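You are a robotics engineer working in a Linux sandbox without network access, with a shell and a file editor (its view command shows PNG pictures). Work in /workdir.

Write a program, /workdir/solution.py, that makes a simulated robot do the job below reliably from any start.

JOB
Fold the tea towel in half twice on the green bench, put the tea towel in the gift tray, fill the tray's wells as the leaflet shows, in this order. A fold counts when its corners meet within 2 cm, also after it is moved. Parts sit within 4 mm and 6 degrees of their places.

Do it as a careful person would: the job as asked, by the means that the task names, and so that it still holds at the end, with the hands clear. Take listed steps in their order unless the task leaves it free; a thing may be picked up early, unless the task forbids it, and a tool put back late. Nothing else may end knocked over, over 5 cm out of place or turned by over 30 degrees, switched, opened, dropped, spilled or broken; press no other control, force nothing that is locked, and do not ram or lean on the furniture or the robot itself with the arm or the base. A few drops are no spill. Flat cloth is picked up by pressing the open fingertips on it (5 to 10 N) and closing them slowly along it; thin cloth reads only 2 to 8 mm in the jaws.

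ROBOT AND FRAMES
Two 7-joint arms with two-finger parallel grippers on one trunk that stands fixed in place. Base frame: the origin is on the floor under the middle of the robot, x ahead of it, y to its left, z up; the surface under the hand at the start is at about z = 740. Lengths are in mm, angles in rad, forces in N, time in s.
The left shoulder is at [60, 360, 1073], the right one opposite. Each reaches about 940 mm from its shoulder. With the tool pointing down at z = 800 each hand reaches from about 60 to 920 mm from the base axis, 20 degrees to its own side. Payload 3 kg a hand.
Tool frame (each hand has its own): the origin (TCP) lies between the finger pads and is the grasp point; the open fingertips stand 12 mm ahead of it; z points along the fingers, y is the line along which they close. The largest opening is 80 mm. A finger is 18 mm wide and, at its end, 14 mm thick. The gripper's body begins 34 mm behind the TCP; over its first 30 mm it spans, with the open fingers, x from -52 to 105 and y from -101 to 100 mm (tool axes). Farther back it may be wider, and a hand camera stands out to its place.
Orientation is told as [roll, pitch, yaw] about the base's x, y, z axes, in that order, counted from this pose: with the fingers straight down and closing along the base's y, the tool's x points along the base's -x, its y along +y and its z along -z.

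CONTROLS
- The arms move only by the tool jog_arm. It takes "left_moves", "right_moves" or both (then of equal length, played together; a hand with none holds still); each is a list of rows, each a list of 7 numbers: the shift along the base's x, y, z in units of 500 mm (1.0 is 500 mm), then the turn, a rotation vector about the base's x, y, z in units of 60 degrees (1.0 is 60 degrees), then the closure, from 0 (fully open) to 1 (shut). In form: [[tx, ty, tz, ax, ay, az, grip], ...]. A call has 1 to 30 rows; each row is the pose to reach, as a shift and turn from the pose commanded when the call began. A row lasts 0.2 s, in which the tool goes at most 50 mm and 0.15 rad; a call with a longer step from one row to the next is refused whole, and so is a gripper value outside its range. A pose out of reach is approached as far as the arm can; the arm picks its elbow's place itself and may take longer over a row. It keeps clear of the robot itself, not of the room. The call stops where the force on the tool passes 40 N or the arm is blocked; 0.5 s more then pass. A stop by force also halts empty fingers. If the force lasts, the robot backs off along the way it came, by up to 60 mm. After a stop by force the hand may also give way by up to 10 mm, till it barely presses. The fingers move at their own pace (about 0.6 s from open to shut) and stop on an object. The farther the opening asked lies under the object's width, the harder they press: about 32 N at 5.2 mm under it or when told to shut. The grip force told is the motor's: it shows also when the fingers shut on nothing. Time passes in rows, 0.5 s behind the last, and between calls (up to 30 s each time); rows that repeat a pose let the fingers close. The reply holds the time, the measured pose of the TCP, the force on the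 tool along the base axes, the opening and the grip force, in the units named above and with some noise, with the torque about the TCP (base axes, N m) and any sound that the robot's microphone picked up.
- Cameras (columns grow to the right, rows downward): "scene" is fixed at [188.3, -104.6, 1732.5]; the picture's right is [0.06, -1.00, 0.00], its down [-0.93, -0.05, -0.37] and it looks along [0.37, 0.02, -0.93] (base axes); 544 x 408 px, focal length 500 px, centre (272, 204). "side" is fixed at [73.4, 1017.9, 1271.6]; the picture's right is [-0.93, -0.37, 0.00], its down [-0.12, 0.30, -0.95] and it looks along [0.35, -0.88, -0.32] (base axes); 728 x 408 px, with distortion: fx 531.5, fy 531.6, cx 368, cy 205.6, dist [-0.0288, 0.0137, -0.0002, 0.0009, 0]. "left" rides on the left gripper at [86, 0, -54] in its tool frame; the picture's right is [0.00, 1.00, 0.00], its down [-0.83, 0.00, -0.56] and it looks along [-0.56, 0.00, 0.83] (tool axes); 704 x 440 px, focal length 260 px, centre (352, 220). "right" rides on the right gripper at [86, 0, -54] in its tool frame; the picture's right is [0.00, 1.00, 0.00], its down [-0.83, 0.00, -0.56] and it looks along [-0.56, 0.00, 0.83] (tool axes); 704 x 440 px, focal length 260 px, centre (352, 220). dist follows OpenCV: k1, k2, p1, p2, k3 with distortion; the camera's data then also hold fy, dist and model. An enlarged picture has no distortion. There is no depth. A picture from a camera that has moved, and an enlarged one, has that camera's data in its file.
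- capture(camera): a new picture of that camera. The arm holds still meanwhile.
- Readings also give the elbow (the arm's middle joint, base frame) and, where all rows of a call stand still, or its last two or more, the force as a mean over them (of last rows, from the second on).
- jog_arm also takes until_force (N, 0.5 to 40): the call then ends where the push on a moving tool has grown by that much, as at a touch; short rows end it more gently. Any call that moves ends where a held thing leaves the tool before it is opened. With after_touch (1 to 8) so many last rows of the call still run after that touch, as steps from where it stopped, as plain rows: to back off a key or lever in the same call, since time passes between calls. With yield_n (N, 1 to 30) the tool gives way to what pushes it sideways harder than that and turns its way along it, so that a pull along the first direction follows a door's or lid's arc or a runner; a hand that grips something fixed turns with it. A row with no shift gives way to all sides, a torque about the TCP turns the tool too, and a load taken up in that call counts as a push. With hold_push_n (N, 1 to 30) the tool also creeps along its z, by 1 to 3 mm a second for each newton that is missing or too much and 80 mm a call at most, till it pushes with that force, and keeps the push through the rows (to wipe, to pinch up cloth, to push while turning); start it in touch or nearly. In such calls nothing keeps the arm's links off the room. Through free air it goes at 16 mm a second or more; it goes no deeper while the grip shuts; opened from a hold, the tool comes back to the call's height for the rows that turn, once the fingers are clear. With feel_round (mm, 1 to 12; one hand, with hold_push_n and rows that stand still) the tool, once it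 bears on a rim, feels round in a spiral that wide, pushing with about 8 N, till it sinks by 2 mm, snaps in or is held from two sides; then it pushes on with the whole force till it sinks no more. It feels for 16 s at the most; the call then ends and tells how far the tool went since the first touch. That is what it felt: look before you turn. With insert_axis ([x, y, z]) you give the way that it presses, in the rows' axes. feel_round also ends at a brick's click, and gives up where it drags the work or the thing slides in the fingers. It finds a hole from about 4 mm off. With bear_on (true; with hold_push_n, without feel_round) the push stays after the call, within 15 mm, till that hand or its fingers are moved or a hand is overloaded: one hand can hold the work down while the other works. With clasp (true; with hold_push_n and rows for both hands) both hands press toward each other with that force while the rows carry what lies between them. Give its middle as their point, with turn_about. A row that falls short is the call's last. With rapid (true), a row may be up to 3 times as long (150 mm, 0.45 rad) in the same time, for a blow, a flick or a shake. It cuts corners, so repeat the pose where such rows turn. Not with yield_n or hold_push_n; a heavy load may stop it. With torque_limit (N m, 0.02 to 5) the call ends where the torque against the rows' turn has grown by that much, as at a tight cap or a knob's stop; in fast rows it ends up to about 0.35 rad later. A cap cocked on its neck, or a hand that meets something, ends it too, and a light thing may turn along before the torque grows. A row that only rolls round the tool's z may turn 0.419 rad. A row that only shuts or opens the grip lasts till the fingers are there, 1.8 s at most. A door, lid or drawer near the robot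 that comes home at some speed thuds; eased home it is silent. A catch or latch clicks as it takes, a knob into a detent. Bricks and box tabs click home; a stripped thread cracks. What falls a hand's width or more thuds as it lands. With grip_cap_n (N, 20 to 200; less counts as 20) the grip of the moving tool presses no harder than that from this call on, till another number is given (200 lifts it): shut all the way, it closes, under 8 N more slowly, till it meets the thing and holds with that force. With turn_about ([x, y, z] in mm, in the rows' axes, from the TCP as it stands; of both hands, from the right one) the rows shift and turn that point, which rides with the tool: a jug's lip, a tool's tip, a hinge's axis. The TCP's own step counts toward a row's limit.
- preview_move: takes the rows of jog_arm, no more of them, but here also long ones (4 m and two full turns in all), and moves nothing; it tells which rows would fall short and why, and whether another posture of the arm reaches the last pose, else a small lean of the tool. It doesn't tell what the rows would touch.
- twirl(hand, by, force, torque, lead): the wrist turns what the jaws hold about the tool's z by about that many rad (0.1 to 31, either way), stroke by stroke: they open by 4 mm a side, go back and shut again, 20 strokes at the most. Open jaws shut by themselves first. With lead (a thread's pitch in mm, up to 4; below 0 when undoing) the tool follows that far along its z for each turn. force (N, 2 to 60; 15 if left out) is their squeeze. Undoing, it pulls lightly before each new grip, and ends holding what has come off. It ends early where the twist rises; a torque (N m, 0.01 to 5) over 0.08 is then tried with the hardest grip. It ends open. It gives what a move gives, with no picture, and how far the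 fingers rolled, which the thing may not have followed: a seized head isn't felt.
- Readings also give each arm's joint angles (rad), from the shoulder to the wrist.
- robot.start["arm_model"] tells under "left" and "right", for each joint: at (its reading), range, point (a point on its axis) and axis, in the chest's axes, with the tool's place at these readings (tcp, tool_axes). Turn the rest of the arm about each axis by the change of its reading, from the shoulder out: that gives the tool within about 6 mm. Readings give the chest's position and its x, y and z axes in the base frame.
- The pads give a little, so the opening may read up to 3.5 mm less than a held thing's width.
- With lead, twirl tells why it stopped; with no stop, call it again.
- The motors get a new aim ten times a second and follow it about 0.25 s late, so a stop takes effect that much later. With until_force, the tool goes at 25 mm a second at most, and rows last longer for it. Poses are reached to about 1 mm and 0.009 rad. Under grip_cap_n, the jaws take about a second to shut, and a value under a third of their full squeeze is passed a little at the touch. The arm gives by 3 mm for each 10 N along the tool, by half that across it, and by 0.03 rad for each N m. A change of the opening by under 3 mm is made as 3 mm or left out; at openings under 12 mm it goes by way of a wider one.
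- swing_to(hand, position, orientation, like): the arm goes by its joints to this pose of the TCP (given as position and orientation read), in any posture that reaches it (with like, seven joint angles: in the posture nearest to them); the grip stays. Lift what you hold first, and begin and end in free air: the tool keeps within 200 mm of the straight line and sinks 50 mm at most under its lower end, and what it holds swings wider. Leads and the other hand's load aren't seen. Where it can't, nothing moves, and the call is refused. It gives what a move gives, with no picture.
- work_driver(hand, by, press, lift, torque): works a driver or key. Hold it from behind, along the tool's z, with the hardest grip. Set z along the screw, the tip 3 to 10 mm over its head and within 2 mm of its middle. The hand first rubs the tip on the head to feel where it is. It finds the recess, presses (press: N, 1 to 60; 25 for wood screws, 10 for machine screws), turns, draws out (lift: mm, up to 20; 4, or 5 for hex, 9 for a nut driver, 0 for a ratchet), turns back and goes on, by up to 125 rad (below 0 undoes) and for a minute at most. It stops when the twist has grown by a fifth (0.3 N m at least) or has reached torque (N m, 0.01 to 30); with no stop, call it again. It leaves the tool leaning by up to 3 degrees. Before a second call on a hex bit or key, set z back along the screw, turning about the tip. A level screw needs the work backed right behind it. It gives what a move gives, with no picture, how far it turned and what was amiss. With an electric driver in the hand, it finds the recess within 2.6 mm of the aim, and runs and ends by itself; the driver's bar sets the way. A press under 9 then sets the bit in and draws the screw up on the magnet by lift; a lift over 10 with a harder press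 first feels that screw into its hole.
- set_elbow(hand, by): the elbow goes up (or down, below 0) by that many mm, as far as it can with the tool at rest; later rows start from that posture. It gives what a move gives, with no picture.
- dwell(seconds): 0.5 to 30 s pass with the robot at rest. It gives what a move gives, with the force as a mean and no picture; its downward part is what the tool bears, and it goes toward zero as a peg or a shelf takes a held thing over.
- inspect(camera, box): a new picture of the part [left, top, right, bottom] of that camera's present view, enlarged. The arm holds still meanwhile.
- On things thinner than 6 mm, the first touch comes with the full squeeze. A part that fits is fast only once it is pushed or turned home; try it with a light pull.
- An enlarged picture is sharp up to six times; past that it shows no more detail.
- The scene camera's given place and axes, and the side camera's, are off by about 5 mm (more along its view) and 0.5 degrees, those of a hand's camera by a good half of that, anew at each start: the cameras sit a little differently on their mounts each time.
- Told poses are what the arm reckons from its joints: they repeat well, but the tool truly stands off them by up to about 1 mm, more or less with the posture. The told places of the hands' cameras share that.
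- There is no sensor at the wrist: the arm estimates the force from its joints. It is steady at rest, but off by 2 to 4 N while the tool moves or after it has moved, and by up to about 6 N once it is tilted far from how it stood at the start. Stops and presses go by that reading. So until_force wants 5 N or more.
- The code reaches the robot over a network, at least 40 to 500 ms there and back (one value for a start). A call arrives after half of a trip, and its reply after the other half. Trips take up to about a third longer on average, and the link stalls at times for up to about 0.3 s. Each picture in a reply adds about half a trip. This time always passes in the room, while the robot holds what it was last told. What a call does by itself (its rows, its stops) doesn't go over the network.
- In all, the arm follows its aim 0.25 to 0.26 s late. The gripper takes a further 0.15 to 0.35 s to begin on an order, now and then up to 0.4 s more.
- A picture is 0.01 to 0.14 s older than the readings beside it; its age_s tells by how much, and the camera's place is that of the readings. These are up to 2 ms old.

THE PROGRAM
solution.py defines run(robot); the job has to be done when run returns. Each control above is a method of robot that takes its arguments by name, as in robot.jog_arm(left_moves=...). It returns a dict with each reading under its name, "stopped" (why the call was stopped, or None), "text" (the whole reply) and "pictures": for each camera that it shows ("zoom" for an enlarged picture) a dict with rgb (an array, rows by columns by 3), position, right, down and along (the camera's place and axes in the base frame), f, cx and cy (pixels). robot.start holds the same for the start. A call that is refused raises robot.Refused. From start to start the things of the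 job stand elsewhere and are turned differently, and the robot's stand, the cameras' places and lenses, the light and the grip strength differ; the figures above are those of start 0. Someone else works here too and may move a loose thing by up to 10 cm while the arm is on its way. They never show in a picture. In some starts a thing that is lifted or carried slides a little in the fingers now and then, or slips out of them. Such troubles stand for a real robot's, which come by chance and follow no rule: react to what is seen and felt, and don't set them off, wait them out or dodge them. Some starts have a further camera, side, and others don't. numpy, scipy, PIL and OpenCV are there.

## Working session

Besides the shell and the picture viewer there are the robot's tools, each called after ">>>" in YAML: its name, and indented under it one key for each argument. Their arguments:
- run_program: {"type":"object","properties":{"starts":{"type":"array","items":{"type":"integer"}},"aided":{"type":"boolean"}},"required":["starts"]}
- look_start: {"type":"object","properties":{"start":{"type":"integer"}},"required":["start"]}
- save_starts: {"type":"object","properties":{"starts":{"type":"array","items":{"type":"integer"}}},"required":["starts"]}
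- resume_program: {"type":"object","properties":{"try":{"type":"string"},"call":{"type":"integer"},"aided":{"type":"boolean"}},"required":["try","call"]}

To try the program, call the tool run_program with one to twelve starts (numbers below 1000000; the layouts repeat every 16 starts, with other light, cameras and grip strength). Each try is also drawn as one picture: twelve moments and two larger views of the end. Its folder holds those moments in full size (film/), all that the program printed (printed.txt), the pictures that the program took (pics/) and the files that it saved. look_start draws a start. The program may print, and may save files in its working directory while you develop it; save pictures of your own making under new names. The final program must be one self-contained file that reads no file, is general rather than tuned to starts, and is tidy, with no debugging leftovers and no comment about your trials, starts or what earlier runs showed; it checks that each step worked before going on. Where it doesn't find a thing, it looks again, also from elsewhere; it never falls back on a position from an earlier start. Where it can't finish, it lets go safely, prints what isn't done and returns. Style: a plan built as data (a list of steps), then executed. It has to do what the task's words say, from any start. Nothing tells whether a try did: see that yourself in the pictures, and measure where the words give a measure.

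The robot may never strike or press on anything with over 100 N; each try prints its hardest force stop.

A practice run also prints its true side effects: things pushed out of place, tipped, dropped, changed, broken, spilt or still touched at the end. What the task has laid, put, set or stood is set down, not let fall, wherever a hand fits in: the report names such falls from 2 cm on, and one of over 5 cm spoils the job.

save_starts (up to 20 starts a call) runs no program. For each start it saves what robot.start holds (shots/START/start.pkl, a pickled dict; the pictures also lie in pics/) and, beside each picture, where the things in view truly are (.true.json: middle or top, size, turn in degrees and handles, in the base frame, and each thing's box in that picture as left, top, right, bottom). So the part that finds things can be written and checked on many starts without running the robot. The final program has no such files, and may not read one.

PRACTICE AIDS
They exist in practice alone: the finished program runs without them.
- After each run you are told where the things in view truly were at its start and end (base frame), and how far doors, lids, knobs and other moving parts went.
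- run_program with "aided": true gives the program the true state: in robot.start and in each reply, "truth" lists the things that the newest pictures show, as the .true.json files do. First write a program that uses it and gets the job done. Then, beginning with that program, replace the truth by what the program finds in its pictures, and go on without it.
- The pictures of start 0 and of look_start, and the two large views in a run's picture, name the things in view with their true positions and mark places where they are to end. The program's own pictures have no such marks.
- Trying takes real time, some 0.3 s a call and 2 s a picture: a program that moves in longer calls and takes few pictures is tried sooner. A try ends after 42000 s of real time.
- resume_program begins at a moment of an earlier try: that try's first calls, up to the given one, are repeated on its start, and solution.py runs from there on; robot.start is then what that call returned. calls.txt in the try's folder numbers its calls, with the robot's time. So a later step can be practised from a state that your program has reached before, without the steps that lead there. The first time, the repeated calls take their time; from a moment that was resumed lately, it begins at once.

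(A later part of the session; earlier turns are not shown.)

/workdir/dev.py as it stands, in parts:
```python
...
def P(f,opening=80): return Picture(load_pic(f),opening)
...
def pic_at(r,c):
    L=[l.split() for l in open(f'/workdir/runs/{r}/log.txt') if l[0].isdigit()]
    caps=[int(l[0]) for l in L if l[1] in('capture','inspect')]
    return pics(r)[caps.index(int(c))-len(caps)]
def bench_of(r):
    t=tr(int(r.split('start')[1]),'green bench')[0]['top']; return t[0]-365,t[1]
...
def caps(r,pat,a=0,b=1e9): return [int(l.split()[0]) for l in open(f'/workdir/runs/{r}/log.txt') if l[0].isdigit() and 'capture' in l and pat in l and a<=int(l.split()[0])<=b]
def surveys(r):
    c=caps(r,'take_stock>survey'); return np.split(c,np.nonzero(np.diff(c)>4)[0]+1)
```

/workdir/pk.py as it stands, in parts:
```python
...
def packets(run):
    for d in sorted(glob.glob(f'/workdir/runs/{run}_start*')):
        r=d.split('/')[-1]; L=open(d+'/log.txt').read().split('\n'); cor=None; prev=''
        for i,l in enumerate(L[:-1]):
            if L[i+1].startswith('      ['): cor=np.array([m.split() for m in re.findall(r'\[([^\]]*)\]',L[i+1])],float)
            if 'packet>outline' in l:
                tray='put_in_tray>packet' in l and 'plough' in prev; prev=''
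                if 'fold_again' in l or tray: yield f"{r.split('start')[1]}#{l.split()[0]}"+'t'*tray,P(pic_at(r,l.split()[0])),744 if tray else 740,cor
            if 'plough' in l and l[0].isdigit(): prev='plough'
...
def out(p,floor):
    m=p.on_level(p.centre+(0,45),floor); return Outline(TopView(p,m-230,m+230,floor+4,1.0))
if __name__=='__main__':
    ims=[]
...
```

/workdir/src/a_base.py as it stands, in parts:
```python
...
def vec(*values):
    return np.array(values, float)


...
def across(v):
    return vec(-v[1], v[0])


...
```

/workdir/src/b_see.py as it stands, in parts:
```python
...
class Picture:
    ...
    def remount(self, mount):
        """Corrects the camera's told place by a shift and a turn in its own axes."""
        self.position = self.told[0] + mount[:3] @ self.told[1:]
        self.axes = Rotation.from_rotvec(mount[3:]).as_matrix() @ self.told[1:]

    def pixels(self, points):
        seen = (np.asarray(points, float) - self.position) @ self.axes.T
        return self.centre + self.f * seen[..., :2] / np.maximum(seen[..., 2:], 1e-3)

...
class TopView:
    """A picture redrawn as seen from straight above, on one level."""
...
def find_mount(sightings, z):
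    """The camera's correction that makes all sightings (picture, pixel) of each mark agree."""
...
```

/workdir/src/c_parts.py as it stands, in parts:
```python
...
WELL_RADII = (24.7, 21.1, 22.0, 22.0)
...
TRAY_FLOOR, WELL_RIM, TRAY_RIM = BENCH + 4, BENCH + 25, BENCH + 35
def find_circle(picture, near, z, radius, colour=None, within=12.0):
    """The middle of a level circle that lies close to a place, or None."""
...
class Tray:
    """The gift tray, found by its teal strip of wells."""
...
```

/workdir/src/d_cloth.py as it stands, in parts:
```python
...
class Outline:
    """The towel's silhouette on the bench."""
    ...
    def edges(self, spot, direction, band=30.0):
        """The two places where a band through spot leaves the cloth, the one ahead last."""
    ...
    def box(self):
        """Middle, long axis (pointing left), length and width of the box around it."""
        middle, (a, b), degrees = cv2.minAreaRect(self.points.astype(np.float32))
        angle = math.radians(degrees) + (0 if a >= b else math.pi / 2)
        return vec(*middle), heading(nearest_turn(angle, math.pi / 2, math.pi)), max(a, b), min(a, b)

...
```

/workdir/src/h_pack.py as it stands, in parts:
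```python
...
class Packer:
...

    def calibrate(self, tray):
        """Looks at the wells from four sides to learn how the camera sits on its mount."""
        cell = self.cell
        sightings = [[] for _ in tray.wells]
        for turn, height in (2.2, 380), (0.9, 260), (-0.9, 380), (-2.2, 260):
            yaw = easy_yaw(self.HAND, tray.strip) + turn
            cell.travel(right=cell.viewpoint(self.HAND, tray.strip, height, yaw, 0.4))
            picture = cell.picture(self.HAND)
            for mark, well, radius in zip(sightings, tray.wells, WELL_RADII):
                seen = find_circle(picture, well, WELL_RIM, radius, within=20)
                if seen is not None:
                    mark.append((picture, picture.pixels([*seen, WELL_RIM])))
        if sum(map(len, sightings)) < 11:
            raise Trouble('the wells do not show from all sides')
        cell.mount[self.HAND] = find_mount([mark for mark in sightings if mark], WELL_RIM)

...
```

```bash
cd /workdir; grep -n "ends = \[outline.edges" -A2 runs/163_start127/solution.py runs/164_start132/solution.py old/src_162/g_fold.py; grep -n "Pair.through(\*ends" runs/163_start127/solution.py runs/164_start132/solution.py old/src_162/g_fold.py; for r in 150 151 152 153 154 155 156 157 158 159 160 161 162; do f=$(ls runs/${r}_*/solution.py 2>/dev/null| head -1); [ -n "$f" ] && echo $r $(grep -h "ends = \[outline.edges" $f); done
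```

```text
runs/163_start127/solution.py:1281:            ends = [outline.edges(spot, inwards, 20)[1] - lip * inwards - 3 * across(inwards)
runs/163_start127/solution.py-1282-                    for spot, lip in zip(spots, bites + self.LIP)]
runs/163_start127/solution.py-1283-            pair = Pair.through(*spots, 0.2)
--
runs/164_start132/solution.py:1281:            ends = [outline.edges(spot, inwards, 20)[1] - lip * inwards - 8 * across(inwards)
runs/164_start132/solution.py-1282-                    for spot, lip in zip(spots, bites + self.LIP)]
runs/164_start132/solution.py-1283-            pair = Pair.through(*spots, 0.2)
--
old/src_162/g_fold.py:46:            ends = [outline.edges(spot, inwards, 20)[1] - lip * inwards - 3 * across(inwards)
old/src_162/g_fold.py-47-                    for spot, lip in zip(spots, bites + (2, 1))]
old/src_162/g_fold.py-48-            pair = Pair.through(*spots, 0.2)
runs/163_start127/solution.py:1287:                return pair._replace(middle=pair.middle + 23 * inwards), Pair.through(*ends, pair.lean).closer(-1)
runs/164_start132/solution.py:1287:                return pair._replace(middle=pair.middle + 23 * inwards), Pair.through(*ends, pair.lean).closer(-1)
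old/src_162/g_fold.py:52:                return pair._replace(middle=pair.middle + 23 * inwards), Pair.through(*ends, pair.lean).closer(-1)
150 ends = [outline.edges(pair.spot(hand), inwards, 20)[1] - (opening - PAR.get('lip',18)) __pycache__ ch.py circ.py cl.py common.py cv2_.py cv_.py cz.py data dev.py e1.py ed.py exp fk.py fl.py fo.sh fs.sh k2.py kin.py lay.py lf.py lg.sh lk.py lk2.py ln.sh ly.py mk.sh mock.py ne.py old pc.py pics pk.py pl.py pv.sh raw.py rk.py rs.sh runs sh.py shots show.sh solution.py sq.py src start0 sv.py sv2.py t1.py t2.py tf.py th.py tp.py tq.py tq2.py tv.py tw.py two.sh uc.py up.py v views.py zm.py inwards for hand in HANDS[::-1]]
151 ends = [outline.edges(spot, inwards, 20)[1] - (bite - 6) __pycache__ ch.py circ.py cl.py common.py cv2_.py cv_.py cz.py data dev.py e1.py ed.py exp fk.py fl.py fo.sh fs.sh k2.py kin.py lay.py lf.py lg.sh lk.py lk2.py ln.sh ly.py mk.sh mock.py ne.py old pc.py pics pk.py pl.py pv.sh raw.py rk.py rs.sh runs sh.py shots show.sh solution.py sq.py src start0 sv.py sv2.py t1.py t2.py tf.py th.py tp.py tq.py tq2.py tv.py tw.py two.sh uc.py up.py v views.py zm.py inwards for spot, bite in zip(spots, bites)]
152 ends = [outline.edges(spot, inwards, 20)[1] - (bite - 6) __pycache__ ch.py circ.py cl.py common.py cv2_.py cv_.py cz.py data dev.py e1.py ed.py exp fk.py fl.py fo.sh fs.sh k2.py kin.py lay.py lf.py lg.sh lk.py lk2.py ln.sh ly.py mk.sh mock.py ne.py old pc.py pics pk.py pl.py pv.sh raw.py rk.py rs.sh runs sh.py shots show.sh solution.py sq.py src start0 sv.py sv2.py t1.py t2.py tf.py th.py tp.py tq.py tq2.py tv.py tw.py two.sh uc.py up.py v views.py zm.py inwards for spot, bite in zip(spots, bites)]
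153 ends = [outline.edges(spot, inwards, 20)[1] - (bite - PAR['less']) __pycache__ ch.py circ.py cl.py common.py cv2_.py cv_.py cz.py data dev.py e1.py ed.py exp fk.py fl.py fo.sh fs.sh k2.py kin.py lay.py lf.py lg.sh lk.py lk2.py ln.sh ly.py mk.sh mock.py ne.py old pc.py pics pk.py pl.py pv.sh raw.py rk.py rs.sh runs sh.py shots show.sh solution.py sq.py src start0 sv.py sv2.py t1.py t2.py tf.py th.py tp.py tq.py tq2.py tv.py tw.py two.sh uc.py up.py v views.py zm.py inwards for spot, bite in zip(spots, bites)]
154 ends = [outline.edges(spot, inwards, 20)[1] - (bite - PAR['less']) __pycache__ ch.py circ.py cl.py common.py cv2_.py cv_.py cz.py data dev.py e1.py ed.py exp fk.py fl.py fo.sh fs.sh k2.py kin.py lay.py lf.py lg.sh lk.py lk2.py ln.sh ly.py mk.sh mock.py ne.py old pc.py pics pk.py pl.py pv.sh raw.py rk.py rs.sh runs sh.py shots show.sh solution.py sq.py src start0 sv.py sv2.py t1.py t2.py tf.py th.py tp.py tq.py tq2.py tv.py tw.py two.sh uc.py up.py v views.py zm.py inwards for spot, bite in zip(spots, bites)]
155 ends = [outline.edges(spot, inwards, 20)[1] - (bite - PAR['less']) __pycache__ ch.py circ.py cl.py common.py cv2_.py cv_.py cz.py data dev.py e1.py ed.py exp fk.py fl.py fo.sh fs.sh k2.py kin.py lay.py lf.py lg.sh lk.py lk2.py ln.sh ly.py mk.sh mock.py ne.py old pc.py pics pk.py pl.py pv.sh raw.py rk.py rs.sh runs sh.py shots show.sh solution.py sq.py src start0 sv.py sv2.py t1.py t2.py tf.py th.py tp.py tq.py tq2.py tv.py tw.py two.sh uc.py up.py v views.py zm.py inwards for spot, bite in zip(spots, bites)]
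156 ends = [outline.edges(spot, inwards, 20)[1] - (bite - PAR['less']) __pycache__ ch.py circ.py cl.py common.py cv2_.py cv_.py cz.py data dev.py e1.py ed.py exp fk.py fl.py fo.sh fs.sh k2.py kin.py lay.py lf.py lg.sh lk.py lk2.py ln.sh ly.py mk.sh mock.py ne.py old pc.py pics pk.py pl.py pv.sh raw.py rk.py rs.sh runs sh.py shots show.sh solution.py sq.py src start0 sv.py sv2.py t1.py t2.py tf.py th.py tp.py tq.py tq2.py tv.py tw.py two.sh uc.py up.py v views.py zm.py inwards for spot, bite in zip(spots, bites)]
157 ends = [outline.edges(spot, inwards, 20)[1] - back __pycache__ ch.py circ.py cl.py common.py cv2_.py cv_.py cz.py data dev.py e1.py ed.py exp fk.py fl.py fo.sh fs.sh k2.py kin.py lay.py lf.py lg.sh lk.py lk2.py ln.sh ly.py mk.sh mock.py ne.py old pc.py pics pk.py pl.py pv.sh raw.py rk.py rs.sh runs sh.py shots show.sh solution.py sq.py src start0 sv.py sv2.py t1.py t2.py tf.py th.py tp.py tq.py tq2.py tv.py tw.py two.sh uc.py up.py v views.py zm.py inwards for spot, back in zip(spots, bites + (-5, 4))]
158 ends = [outline.edges(spot, inwards, 20)[1] - back __pycache__ ch.py circ.py cl.py common.py cv2_.py cv_.py cz.py data dev.py e1.py ed.py exp fk.py fl.py fo.sh fs.sh k2.py kin.py lay.py lf.py lg.sh lk.py lk2.py ln.sh ly.py mk.sh mock.py ne.py old pc.py pics pk.py pl.py pv.sh raw.py rk.py rs.sh runs sh.py shots show.sh solution.py sq.py src start0 sv.py sv2.py t1.py t2.py tf.py th.py tp.py tq.py tq2.py tv.py tw.py two.sh uc.py up.py v views.py zm.py inwards for spot, back in zip(spots, bites + (-5, 4))]
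159 ends = [outline.edges(spot, inwards, 20)[1] - lip __pycache__ ch.py circ.py cl.py common.py cv2_.py cv_.py cz.py data dev.py e1.py ed.py exp fk.py fl.py fo.sh fs.sh k2.py kin.py lay.py lf.py lg.sh lk.py lk2.py ln.sh ly.py mk.sh mock.py ne.py old pc.py pics pk.py pl.py pv.sh raw.py rk.py rs.sh runs sh.py shots show.sh solution.py sq.py src start0 sv.py sv2.py t1.py t2.py tf.py th.py tp.py tq.py tq2.py tv.py tw.py two.sh uc.py up.py v views.py zm.py inwards - 5 __pycache__ ch.py circ.py cl.py common.py cv2_.py cv_.py cz.py data dev.py e1.py ed.py exp fk.py fl.py fo.sh fs.sh k2.py kin.py lay.py lf.py lg.sh lk.py lk2.py ln.sh ly.py mk.sh mock.py ne.py old pc.py pics pk.py pl.py pv.sh raw.py rk.py rs.sh runs sh.py shots show.sh solution.py sq.py src start0 sv.py sv2.py t1.py t2.py tf.py th.py tp.py tq.py tq2.py tv.py tw.py two.sh uc.py up.py v views.py zm.py across(inwards)
160
161
162 ends = [outline.edges(spot, inwards, 20)[1] - lip __pycache__ ch.py circ.py cl.py common.py cv2_.py cv_.py cz.py data dev.py e1.py ed.py exp fk.py fl.py fo.sh fs.sh k2.py kin.py lay.py lf.py lg.sh lk.py lk2.py ln.sh ly.py mk.sh mock.py ne.py old pc.py pics pk.py pl.py pv.sh raw.py rk.py rs.sh runs sh.py shots show.sh solution.py sq.py src start0 sv.py sv2.py t1.py t2.py tf.py th.py tp.py tq.py tq2.py tv.py tw.py two.sh uc.py up.py v views.py zm.py inwards - 3 __pycache__ ch.py circ.py cl.py common.py cv2_.py cv_.py cz.py data dev.py e1.py ed.py exp fk.py fl.py fo.sh fs.sh k2.py kin.py lay.py lf.py lg.sh lk.py lk2.py ln.sh ly.py mk.sh mock.py ne.py old pc.py pics pk.py pl.py pv.sh raw.py rk.py rs.sh runs sh.py shots show.sh solution.py sq.py src start0 sv.py sv2.py t1.py t2.py tf.py th.py tp.py tq.py tq2.py tv.py tw.py two.sh uc.py up.py v views.py zm.py across(inwards)
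```

```bash
cd /workdir; for r in 157 158 159 162; do echo == $r; grep -hE '^##.*( >fold| >tray| >laid| >stroke| >pinned)' runs/${r}_start*/log.txt | awk '{print $4,$5,$6,$7,$8,$9}' | sort -s -k1,1 | head -60; done
```

```text
== 157
== 158
== 159
>fold y-7,6,-184 x3,10,156 z4,9,7,13 GAPS 9
>fold y2,18,12 x-3,-2,3 z1,3,11,12 GAP 21
>fold y2,9,8 x2,2,9 z1,2,18,14 GAP 19
>fold y7,11,-209 x0,8,135 z1,4,4,12 GAPS 8
>fold y-6,-3,-210 x-1,1,136 z1,3,3,1 GAPS 4
>fold y-2,15,-54 x-1,8,26 z1,5,8,27 GAP 74
>fold y1,5,-195 x-1,3,166 z1,7,7,1 GAPS 6
>fold y-3,13,-38 x2,19,18 z1,4,11,8 GAP 51
>fold y-6,8,-189 x1,19,154 z1,10,9,13 GAPS 1
>fold y1,21,15 x1,2,6 z1,2,1,15 GAP 21
>fold y-3,3,-203 x0,11,131 z1,3,11,12 GAPS 4
>fold y-4,2,-209 x1,6,145 z2,3,13,12 GAPS 4
>fold y-2,6,-1 x1,-4,0 z1,3,7,9 GAP 10
>fold y2,5,0 x2,0,-1 z1,4,6,10 GAP 9
>fold y-5,1,-215 x2,8,126 z1,3,8,12 GAPS 6
>fold y3,14,10 x-1,6,4 z1,3,1,15 GAP 18
>fold y-2,15,-148 x1,8,127 z1,3,1,3 GAPS 3
>fold y-7,-1,-172 x0,1,171 z1,8,10,11 GAPS 6
>fold y-1,8,4 x1,0,4 z4,5,8,11 GAP 10
>laid y-8,2,-201 x3,10,136 z5,11,12,13 GAPS 1
>laid y2,11,5 x-3,0,6 z1,3,19,19 GAP 21
>laid y1,-3,-1 x3,7,14 z1,2,25,22 GAP 25
>laid y7,11,-207 x-1,10,138 z1,3,4,12 GAPS 7
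>laid y-7,-9,-212 x-1,5,123 z1,4,5,1 GAPS 6
>laid y-1,16,-56 x0,10,24 z1,6,10,30 GAP 76
>laid y0,6,-204 x0,6,150 z1,6,11,1 GAPS 5
>laid y-4,5,-39 x2,21,17 z1,4,17,7 GAP 45
>laid y-5,6,-193 x1,19,152 z1,13,12,13 GAPS 1
>laid y1,19,8 x0,7,10 z1,3,3,21 GAP 24
>laid y-3,-6,-199 x1,12,134 z1,3,20,12 GAPS 4
>laid y-3,-13,-208 x2,9,142 z1,3,27,12 GAPS 4
>laid y-2,1,-5 x1,-3,1 z1,4,18,18 GAP 18
>laid y1,4,-5 x2,1,-1 z3,8,10,19 GAP 17
>laid y-4,0,-212 x2,8,124 z1,3,10,12 GAPS 5
>laid y2,13,1 x3,12,10 z1,8,2,23 GAP 24
>laid y-3,14,-187 x2,4,95 z1,3,3,1 GAPS 4
>laid y-7,-9,-192 x0,2,151 z1,10,21,11 GAPS 1
>laid y-2,3,-2 x1,4,7 z5,6,19,19 GAP 16
>tray y1,19,19 x-4,3,6 z5,7,13,16 GAP 23
>tray y5,12,13 x2,4,7 z5,6,16,16 GAP 18
>tray y0,21,4 x1,25,29 z5,12,14,16 GAP 34
>tray y-6,12,-37 x0,18,19 z5,10,16,15 GAP 49
>tray y1,20,18 x-3,-1,0 z5,7,5,18 GAP 22
>tray y0,5,2 x-1,-2,-3 z5,7,11,13 GAP 9
>tray y1,-1,1 x-2,-2,-4 z7,9,10,13 GAP 7
>tray y2,10,8 x-1,13,14 z5,11,7,16 GAP 20
>tray y-2,9,9 x-1,7,5 z5,7,6,15 GAP 15
== 162
>fold y-3,6,-11 x-2,7,7 z1,2,15,7 GAP 19
>fold y-4,-1,-18 x4,-3,2 z1,3,8,10 GAP 20
>fold y2,-4,-8 x0,-6,-2 z2,4,6,15 GAP 15
>fold y10,21,1 x12,11,13 z3,3,10,7 GAP 25
>fold y-5,29,-6 x0,8,3 z1,2,12,9 GAP 36
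>fold y-4,-1,-27 x-1,9,3 z4,5,18,19 GAP 31
>fold y3,-2,-9 x0,2,1 z1,2,7,12 GAP 16
>fold y-1,6,-10 x0,4,14 z1,4,10,11 GAP 20
>fold y-10,-7,-21 x3,7,6 z1,17,19,14 GAP 25
>fold y-3,-2,-16 x2,-3,-2 z2,5,11,9 GAP 18
>fold y0,-3,-11 x-1,2,4 z1,5,6,19 GAP 21
>fold y5,-2,-57 x0,14,23 z7,9,9,17 GAP 67
>fold y-4,4,-13 x0,8,9 z1,3,3,8 GAP 18
>fold y1,5,-4 x1,4,13 z1,4,11,12 GAP 17
>fold y-6,-3,-19 x-4,-4,-7 z2,3,19,12 GAP 23
>laid y-4,3,-18 x-3,7,10 z1,1,18,11 GAP 23
>laid y-6,-8,-21 x3,-3,5 z1,3,17,18 GAP 27
>laid y1,-4,-18 x-1,-3,0 z2,4,11,23 GAP 28
>laid y10,14,-5 x12,11,22 z3,4,18,7 GAP 25
>laid y-6,16,-18 x-1,10,7 z1,2,18,13 GAP 34
>laid y-4,-11,-45 x-1,9,5 z5,5,23,22 GAP 48
>laid y1,-3,-12 x0,5,4 z2,3,12,17 GAP 20
>laid y-1,-16,-25 x-1,4,23 z1,7,22,18 GAP 38
>laid y-10,-20,-31 x2,0,3 z2,18,24,16 GAP 34
>laid y-4,-12,-20 x1,-3,1 z4,7,21,16 GAP 23
>laid y1,-4,-22 x0,4,9 z1,8,12,24 GAP 33
>laid y5,-2,-62 x0,18,24 z6,9,10,21 GAP 72
>laid y-4,4,-26 x-1,8,14 z1,3,3,10 GAP 31
>laid y1,-3,-12 x2,7,17 z1,7,21,22 GAP 30
>laid y-5,-22,-31 x-4,-1,-2 z3,3,23,24 GAP 37
>tray y-3,-3,-15 x-2,8,3 z5,6,20,10 GAP 17
>tray y-1,-2,-15 x2,-1,0 z5,7,17,12 GAP 17
>tray y-1,-6,-10 x-2,2,5 z6,7,12,18 GAP 16
>tray y16,23,2 x7,18,18 z7,10,13,10 GAP 30
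>tray y-2,31,-7 x-1,9,-4 z5,6,14,16 GAP 40
>tray y-4,-1,-13 x-1,11,18 z8,9,22,21 GAP 26
>tray y3,7,6 x0,9,6 z5,7,12,15 GAP 13
>tray y0,8,-11 x0,10,22 z5,11,15,15 GAP 27
>tray y-9,-4,-23 x4,9,8 z5,22,23,18 GAP 28
>tray y-1,2,-15 x1,5,4 z6,9,18,10 GAP 19
>tray y-20,-14,-31 x0,2,3 z5,7,8,13 GAP 32
>tray y3,8,-3 x0,9,14 z5,8,15,13 GAP 16
>tray y-4,-14,-24 x-3,-1,-1 z8,9,28,17 GAP 26
```

```bash
cd /workdir; cat src/b_see.py | sed -n 1,110p; cat > ll.py <<'E'
from pk import *
ims=[]
for s in 132,133,138,142,144:
    r=f'164_start{s}'; row=[]
    for c in caps(r,'low_look'):
        p=P(pic_at(r,c)); row.append(np.clip(p.rgb[20:260,150:560]*1.2,0,255).astype(np.uint8))
    ims.append(np.hstack(row))
cv2.imwrite('v/a.png',np.vstack(ims)[...,::-1])
E
python ll.py
```

```text
# ---------------------------------------------------------------- pictures

class Picture:
    """A hand camera's picture, with colours measured against the bench's green."""

    def __init__(self, data, opening=80.0, cast=None, mount=np.zeros(6)):
        self.told = np.array([data[key] for key in ('position', 'right', 'down', 'along')], float)
        self.remount(mount)
        self.f, self.centre = float(data['f']), vec(data['cx'], data['cy'])
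        self.rgb = np.asarray(data['rgb'])[..., :3]
        red, green, blue = np.log(cv2.GaussianBlur(self.rgb.astype(np.float32), (0, 0), 0.7) + 5).T
        self.colours = np.stack([(red + green + blue) / 3, green - (red + blue) / 2, blue - red]).T.copy()
        bench = (np.abs(self.colours[..., 1] - 0.21) < 0.08) & (np.abs(self.colours[..., 2] + 0.05) < 0.25)
        if cast is None or bench.mean() > 0.15:
            cast = np.median(self.colours[bench], axis=0) - vec(0, 0.21, 0) if bench.any() else vec(4.6, 0, 0)
        self.cast = cast
        self.colours -= cast.astype(np.float32)
        rows, columns = np.indices(self.rgb.shape[:2])
        side, low = np.abs(columns - self.centre[0]) / self.f, (rows - self.centre[1]) / self.f
        fingers = (low > 0.27) & (side > opening / 200 - 0.04) & (side < opening / 200 + 0.8 * low)
        self.clear = (~fingers & (low < 0.78)).astype(np.float32)

    def remount(self, mount):
        """Corrects the camera's told place by a shift and a turn in its own axes."""
        self.position = self.told[0] + mount[:3] @ self.told[1:]
        self.axes = Rotation.from_rotvec(mount[3:]).as_matrix() @ self.told[1:]

    def pixels(self, points):
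        seen = (np.asarray(points, float) - self.position) @ self.axes.T
        return self.centre + self.f * seen[..., :2] / np.maximum(seen[..., 2:], 1e-3)

    def on_level(self, pixels, z):
        rays = (np.asarray(pixels, float) - self.centre) / self.f @ self.axes[:2] + self.axes[2]
        return (self.position + rays * (z - self.position[2]) / rays[..., 2:])[..., :2]

    def sample(self, xy, z):
        """Lightness, greenness, blueness and visibility at a 2-d array of places."""
        points = np.concatenate([xy, np.broadcast_to(z, xy.shape[:-1])[..., None]], axis=-1)
        at = np.clip(self.pixels(points) - 0.5, -9999, 9999).astype(np.float32)
        colours = cv2.remap(self.colours, at, None, cv2.INTER_LINEAR)
        return (*colours.transpose(2, 0, 1), cv2.remap(self.clear, at, None, cv2.INTER_LINEAR) > 0.99)


class TopView:
    """A picture redrawn as seen from straight above, on one level."""

    def __init__(self, picture, low, high, z=BENCH + 2, step=2.0):
        self.low, self.step = np.asarray(low, float), step
        self.xy = np.stack(np.meshgrid(np.arange(low[0], high[0], step),
                                       np.arange(low[1], high[1], step), indexing='ij'), axis=-1)
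        self.light, self.green, self.blue, self.seen = picture.sample(self.xy, z)

    def disc(self, radius):
        size = 2 * max(1, round(radius / self.step)) + 1
        return cv2.getStructuringElement(cv2.MORPH_ELLIPSE, (size, size))

    def grow(self, mask, by):
        change = cv2.dilate if by > 0 else cv2.erode
        return change(mask.astype(np.uint8), self.disc(abs(by))) > 0

    def at(self, layer, xy):
        index = np.round((np.asarray(xy) - self.low) / self.step).astype(int)
        index = np.clip(index, 0, np.array(layer.shape) - 1)
        return layer[index[..., 0], index[..., 1]]

    def highest(self, layer, radius):
        return cv2.dilate(layer, self.disc(radius))

    def easiest_track(self, toil, start, end):
        """The places along the way from start to end over which the least toil adds up."""
        index = np.arange(toil.size).reshape(toil.shape)
        places = self.xy.reshape(-1, 2)
        here = np.repeat(index[:-1, 1:-1].ravel(), 4)
        there = here + np.resize([1, toil.shape[1] - 1, toil.shape[1], toil.shape[1] + 1], len(here))
        costs = np.linalg.norm(places[here] - places[there], axis=1) * (toil.flat[here] + toil.flat[there])
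        _, onwards = dijkstra(sparse.csr_matrix((costs, (here, there)), shape=(toil.size, toil.size)),
                              directed=False, indices=self.at(index, end), return_predecessors=True)
        track = [self.at(index, start)]
        while onwards[track[-1]] >= 0:
            track.append(onwards[track[-1]])
        return np.array([start, *ndimage.gaussian_filter1d(places[track], 2, axis=0)[1:-1], end])

    def bench(self):
        return self.seen & (np.abs(self.green - 0.21) < 0.09) & (np.abs(self.blue) < 0.2)

    def circles(self, radius):
        """How much of a circle's edge shows around each place: 1 for all the way round."""
        edges = sum((ndimage.sobel(layer, 0) + 1j * ndimage.sobel(layer, 1)) ** 2
                    for layer in (self.light, 2 * self.green, self.blue)) / (8 * self.step) ** 2
        edges *= self.seen / (np.abs(edges) + 0.02 ** 2)
        steps = np.arange(-round(radius / self.step) - 3, round(radius / self.step) + 4) * self.step
        offsets = steps[:, None] + 1j * steps
        ring = np.exp(-((np.abs(offsets) - radius) / self.step) ** 2)
        return signal.fftconvolve(edges, ring / ring.sum() * np.exp(-2j * np.angle(offsets)), 'same').real

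    def share(self, mask, radius):
        """The part of a disc around each place that the mask covers."""
        disc = self.disc(radius).astype(np.float32)
        return cv2.filter2D(mask.astype(np.float32), -1, disc / disc.sum())

    def towel(self):
        """The largest patch that is not green and is crossed by blue stripes."""
        plain = self.seen & (self.green < 0.105) & (self.blue > -0.4)
        white = ndimage.minimum_filter(np.where(plain, self.blue, 9), round(30 / self.step))
        stripes = plain & (self.blue > 0.06) & (self.blue > white + 0.14) & (white < 0.08)
        stripes = self.grow(self.grow(stripes, -1), 1)
        woven = self.grow(self.grow(stripes, 32), -8)
        patches, count = ndimage.label(self.grow(self.grow(plain & woven, -2), 2))
```

View /workdir/v/a.png

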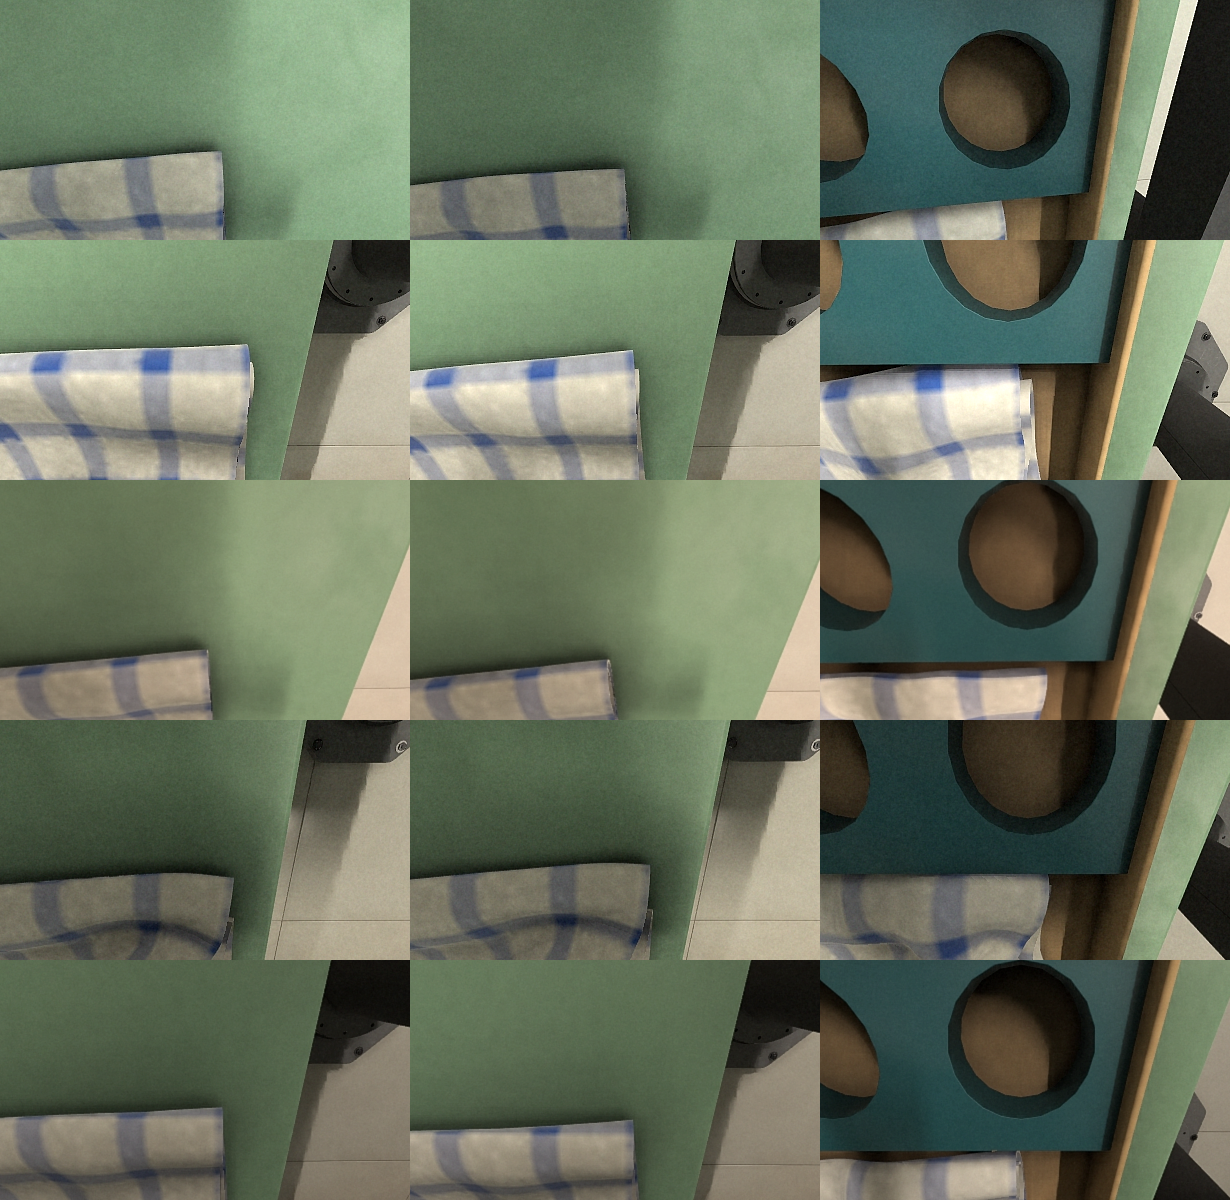

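```bash
cd /workdir; cat > ll.py <<'E'
from pk import *
ims=[]
def cors(r,c):
    cor=None
    L=open(f'runs/{r}/log.txt').read().split('\n')
    for i,l in enumerate(L[:-1]):
        if L[i+1].startswith('      ['): cor=np.array([m.split() for m in re.findall(r'\[([^\]]*)\]',L[i+1])],float)
        if l.startswith(f'{c} '): return cor
for s in 132,133,138,142,144:
    r=f'164_start{s}'; row=[]
    for c in caps(r,'low_look'):
        p=P(pic_at(r,c)); q=cors(r,c); u,v=p.pixels(q.mean(0)).astype(int); v=min(v,399)
        im=cv2.resize(np.clip(p.rgb[v-40:v+40,u-90:u+45]*1.2,0,255).astype(np.uint8),None,fx=3,fy=3,interpolation=cv2.INTER_CUBIC)
        for a in p.pixels(q): cv2.circle(im,tuple(((a-(u-90,v-40))*3).astype(int).tolist()),2,(255,0,0),-1)
        cv2.putText(im,f'{s} {u},{v}',(3,14),0,0.45,(255,255,0)); row.append(im)
    ims.append(np.hstack(row))
cv2.imwrite('v/a.png',np.vstack(ims)[...,::-1])
E
python ll.py
```

```text
(no output)
```

View /workdir/v/a.png

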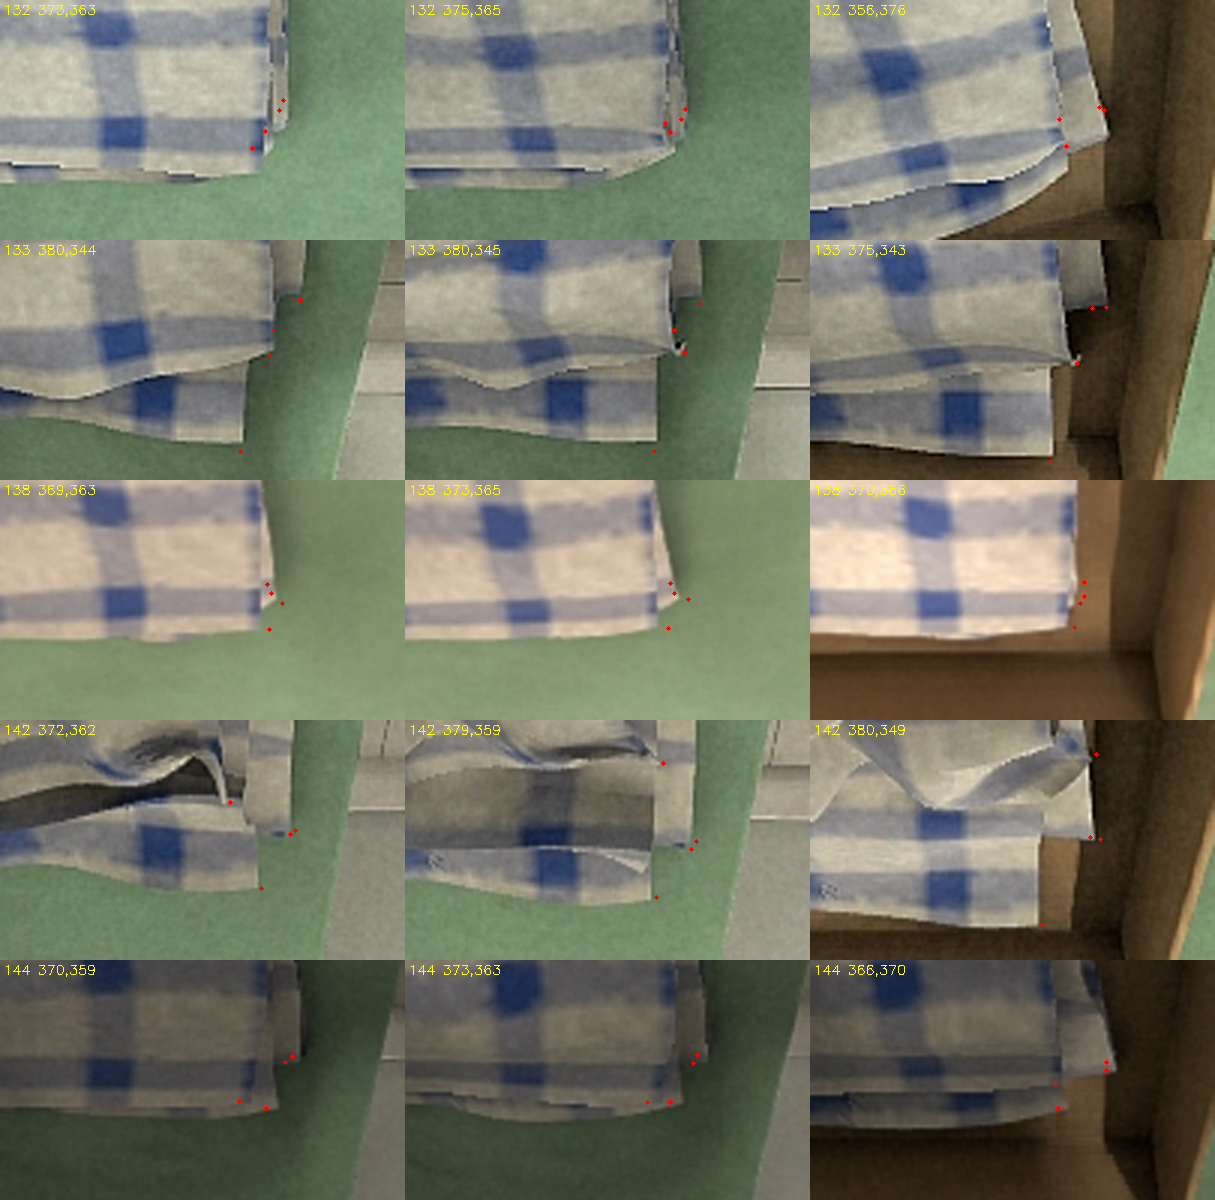

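```bash
cd /workdir; sed -n 110,141p src/b_see.py; cat > l2.py <<'E'
from pk import *
def cors(r,c):
    cor=None
    L=open(f'runs/{r}/log.txt').read().split('\n')
    for i,l in enumerate(L[:-1]):
        if L[i+1].startswith('      ['): cor=np.array([m.split() for m in re.findall(r'\[([^\]]*)\]',L[i+1])],float)
        if l.startswith(f'{c} '): return cor
def mount_of(r):
    near,by=bench_of(r); pics=[P(pic_at(r,c)) for c in surveys(r)[0]]
    tray=Tray(pics,vec(near+4,by-632),vec(near+700,by+632)); sight=[[] for _ in range(4)]
    for c in caps(r,'calibrate')[:4]:
        p=P(pic_at(r,c))
        for m,w,rad in zip(sight,tray.wells,WELL_RADII):
            s=find_circle(p,w,WELL_RIM,rad,within=20)
            if s is not None: m.append((p,p.pixels([*s,WELL_RIM])))
    return find_mount([m for m in sight if m],WELL_RIM)
if __name__=='__main__':
  for s in 132,133,138,142,144:
    r=f'164_start{s}'; mt=mount_of(r); pk=caps(r,'packet>outline')
    for i,c in enumerate(caps(r,'low_look')):
        fl=744 if i==2 else 740; q=cors(r,c)
        a,b=P(pic_at(r,max(k for k in pk if k<c))),P(pic_at(r,c)); a.remount(mt); b.remount(mt)
        o=out(a,fl); m,ax=o.box()[:2]; ax=ax*np.sign(ax[0]); ac=across(ax)
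        lo=Outline(TopView(b,m-230,m+230,fl+4,1.0)); res=[]
        for back in 85,95:
          spot=m-back*ax; pts=[]
          for p,u in (a,o),(b,lo):
            e=u.edges(spot,ac,10)[1]; pts.append(((e-spot)@ac,(e-p.position[:2])@ac/(p.position[2]-fl-4)))
          res.append(round(4+(pts[1][0]-pts[0][0])/(pts[1][1]-pts[0][1]),1)); res.append(round(pts[1][0]-pts[0][0]))
        print(s,i,res,'true z',np.sort(q[:,2]-fl),'y',((q[np.argsort(q[:,2]),:2]-spot)@ac).round(),np.round(pts,2).tolist())
E
python l2.py
```

```text
        patches, count = ndimage.label(self.grow(self.grow(plain & woven, -2), 2))
        if not count:
            return patches > 0
        best = np.argmax(ndimage.sum(stripes, patches, range(1, count + 1))) + 1
        return ndimage.binary_fill_holes(self.grow(self.grow(patches == best, 4), -4))


def find_bench(pictures):
    """The x of the bench's near edge and the y of its left and right edges."""
    views = [TopView(p, (100, -1000), (1000, 1000), BENCH, 4.0) for p in pictures]
    patches, count = ndimage.label(views[0].grow(np.any([v.bench() for v in views], axis=0), -4))
    if not count:
        raise Trouble('the green bench is not in view')
    top = patches == np.argmax(np.bincount(patches.ravel())[1:]) + 1
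    x, y = views[0].xy[:, 0, 0], views[0].xy[0, :, 1]
    near = np.median(x[top.argmax(axis=0)][top.any(axis=0)]) + 8
    front = top[(x > near + 20) & (x < near + 250)]
    return near, np.median(y[::-1][front[:, ::-1].argmax(axis=1)]) - 4, np.median(y[front.argmax(axis=1)]) + 2


def find_mount(sightings, z):
    """The camera's correction that makes all sightings (picture, pixel) of each mark agree."""
    def misfit(mount):
        gaps = [mount / np.repeat([8.0, 0.015], 3)]
        for mark in sightings:
            for picture, _ in mark:
                picture.remount(mount)
            places = np.array([picture.on_level(pixel, z) for picture, pixel in mark])
            gaps.append((places - places.mean(axis=0)).ravel())
        return np.concatenate(gaps)

    return optimize.least_squares(misfit, np.zeros(6), x_scale=np.repeat([1, 0.002], 3), loss='soft_l1').x
132 0 [np.float64(15.9), 16, np.float64(14.3), 14] true z [ 1.  2.  6. 14.] y [75. 78. 80. 72.] [[87.97, 0.87], [101.97, 2.23]]
132 1 [np.float64(13.2), 14, np.float64(10.8), 10] true z [1. 2. 4. 7.] y [76. 79. 81. 70.] [[87.13, 0.79], [97.13, 2.25]]
132 2 [np.float64(15.5), 16, np.float64(12.5), 11] true z [1. 2. 5. 7.] y [72. 72. 79. 62.] [[84.87, 0.77], [96.3, 2.12]]
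133 0 [np.float64(10.6), 8, np.float64(10.6), 8] true z [ 1.  3.  6. 11.] y [52. 37. 54. 89.] [[95.2, 0.93], [102.73, 2.07]]
133 1 [np.float64(10.0), 8, np.float64(10.6), 9] true z [ 1.  3.  6. 11.] y [48. 34. 49. 86.] [[90.1, 0.8], [98.77, 2.12]]
133 2 [np.float64(11.6), 11, np.float64(12.1), 11] true z [ 1.  2.  5. 13.] y [31. 29. 47. 79.] [[89.13, 0.82], [100.5, 2.22]]
138 0 [np.float64(12.8), 11, np.float64(11.7), 10] true z [ 1.  3.  3. 11.] y [70. 71. 77. 73.] [[82.8, 0.87], [92.53, 2.13]]
138 1 [np.float64(12.0), 11, np.float64(12.0), 11] true z [ 1.  2.  3. 10.] y [73. 79. 74. 78.] [[84.1, 0.76], [95.43, 2.17]]
138 2 [np.float64(13.7), 14, np.float64(12.6), 13] true z [ 1.  3.  3. 11.] y [62. 65. 69. 65.] [[77.43, 0.74], [90.03, 2.21]]
142 0 [np.float64(16.7), 15, np.float64(7.5), 4] true z [ 3.  4. 16. 17.] y [75. 71. 74. 34.] [[85.93, 1.05], [89.63, 2.11]]
142 1 [np.float64(14.0), 14, np.float64(13.8), 14] true z [ 4.  4.  6. 12.] y [59. 55. 17. 66.] [[73.2, 0.82], [87.3, 2.26]]
142 2 [np.float64(10.1), 9, np.float64(10.4), 10] true z [4. 4. 6. 9.] y [13. 47. 44. 80.] [[85.0, 0.79], [94.63, 2.3]]
144 0 [np.float64(11.5), 9, np.float64(11.5), 9] true z [ 1.  3.  9. 10.] y [69. 68. 79. 72.] [[85.77, 0.85], [95.17, 2.11]]
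144 1 [np.float64(11.1), 10, np.float64(10.3), 9] true z [1. 2. 7. 9.] y [68. 70. 80. 75.] [[85.83, 0.76], [94.43, 2.13]]
144 2 [np.float64(12.7), 14, np.float64(11.7), 12] true z [1. 2. 8. 9.] y [69. 71. 64. 75.] [[83.33, 0.76], [95.2, 2.3]]
```

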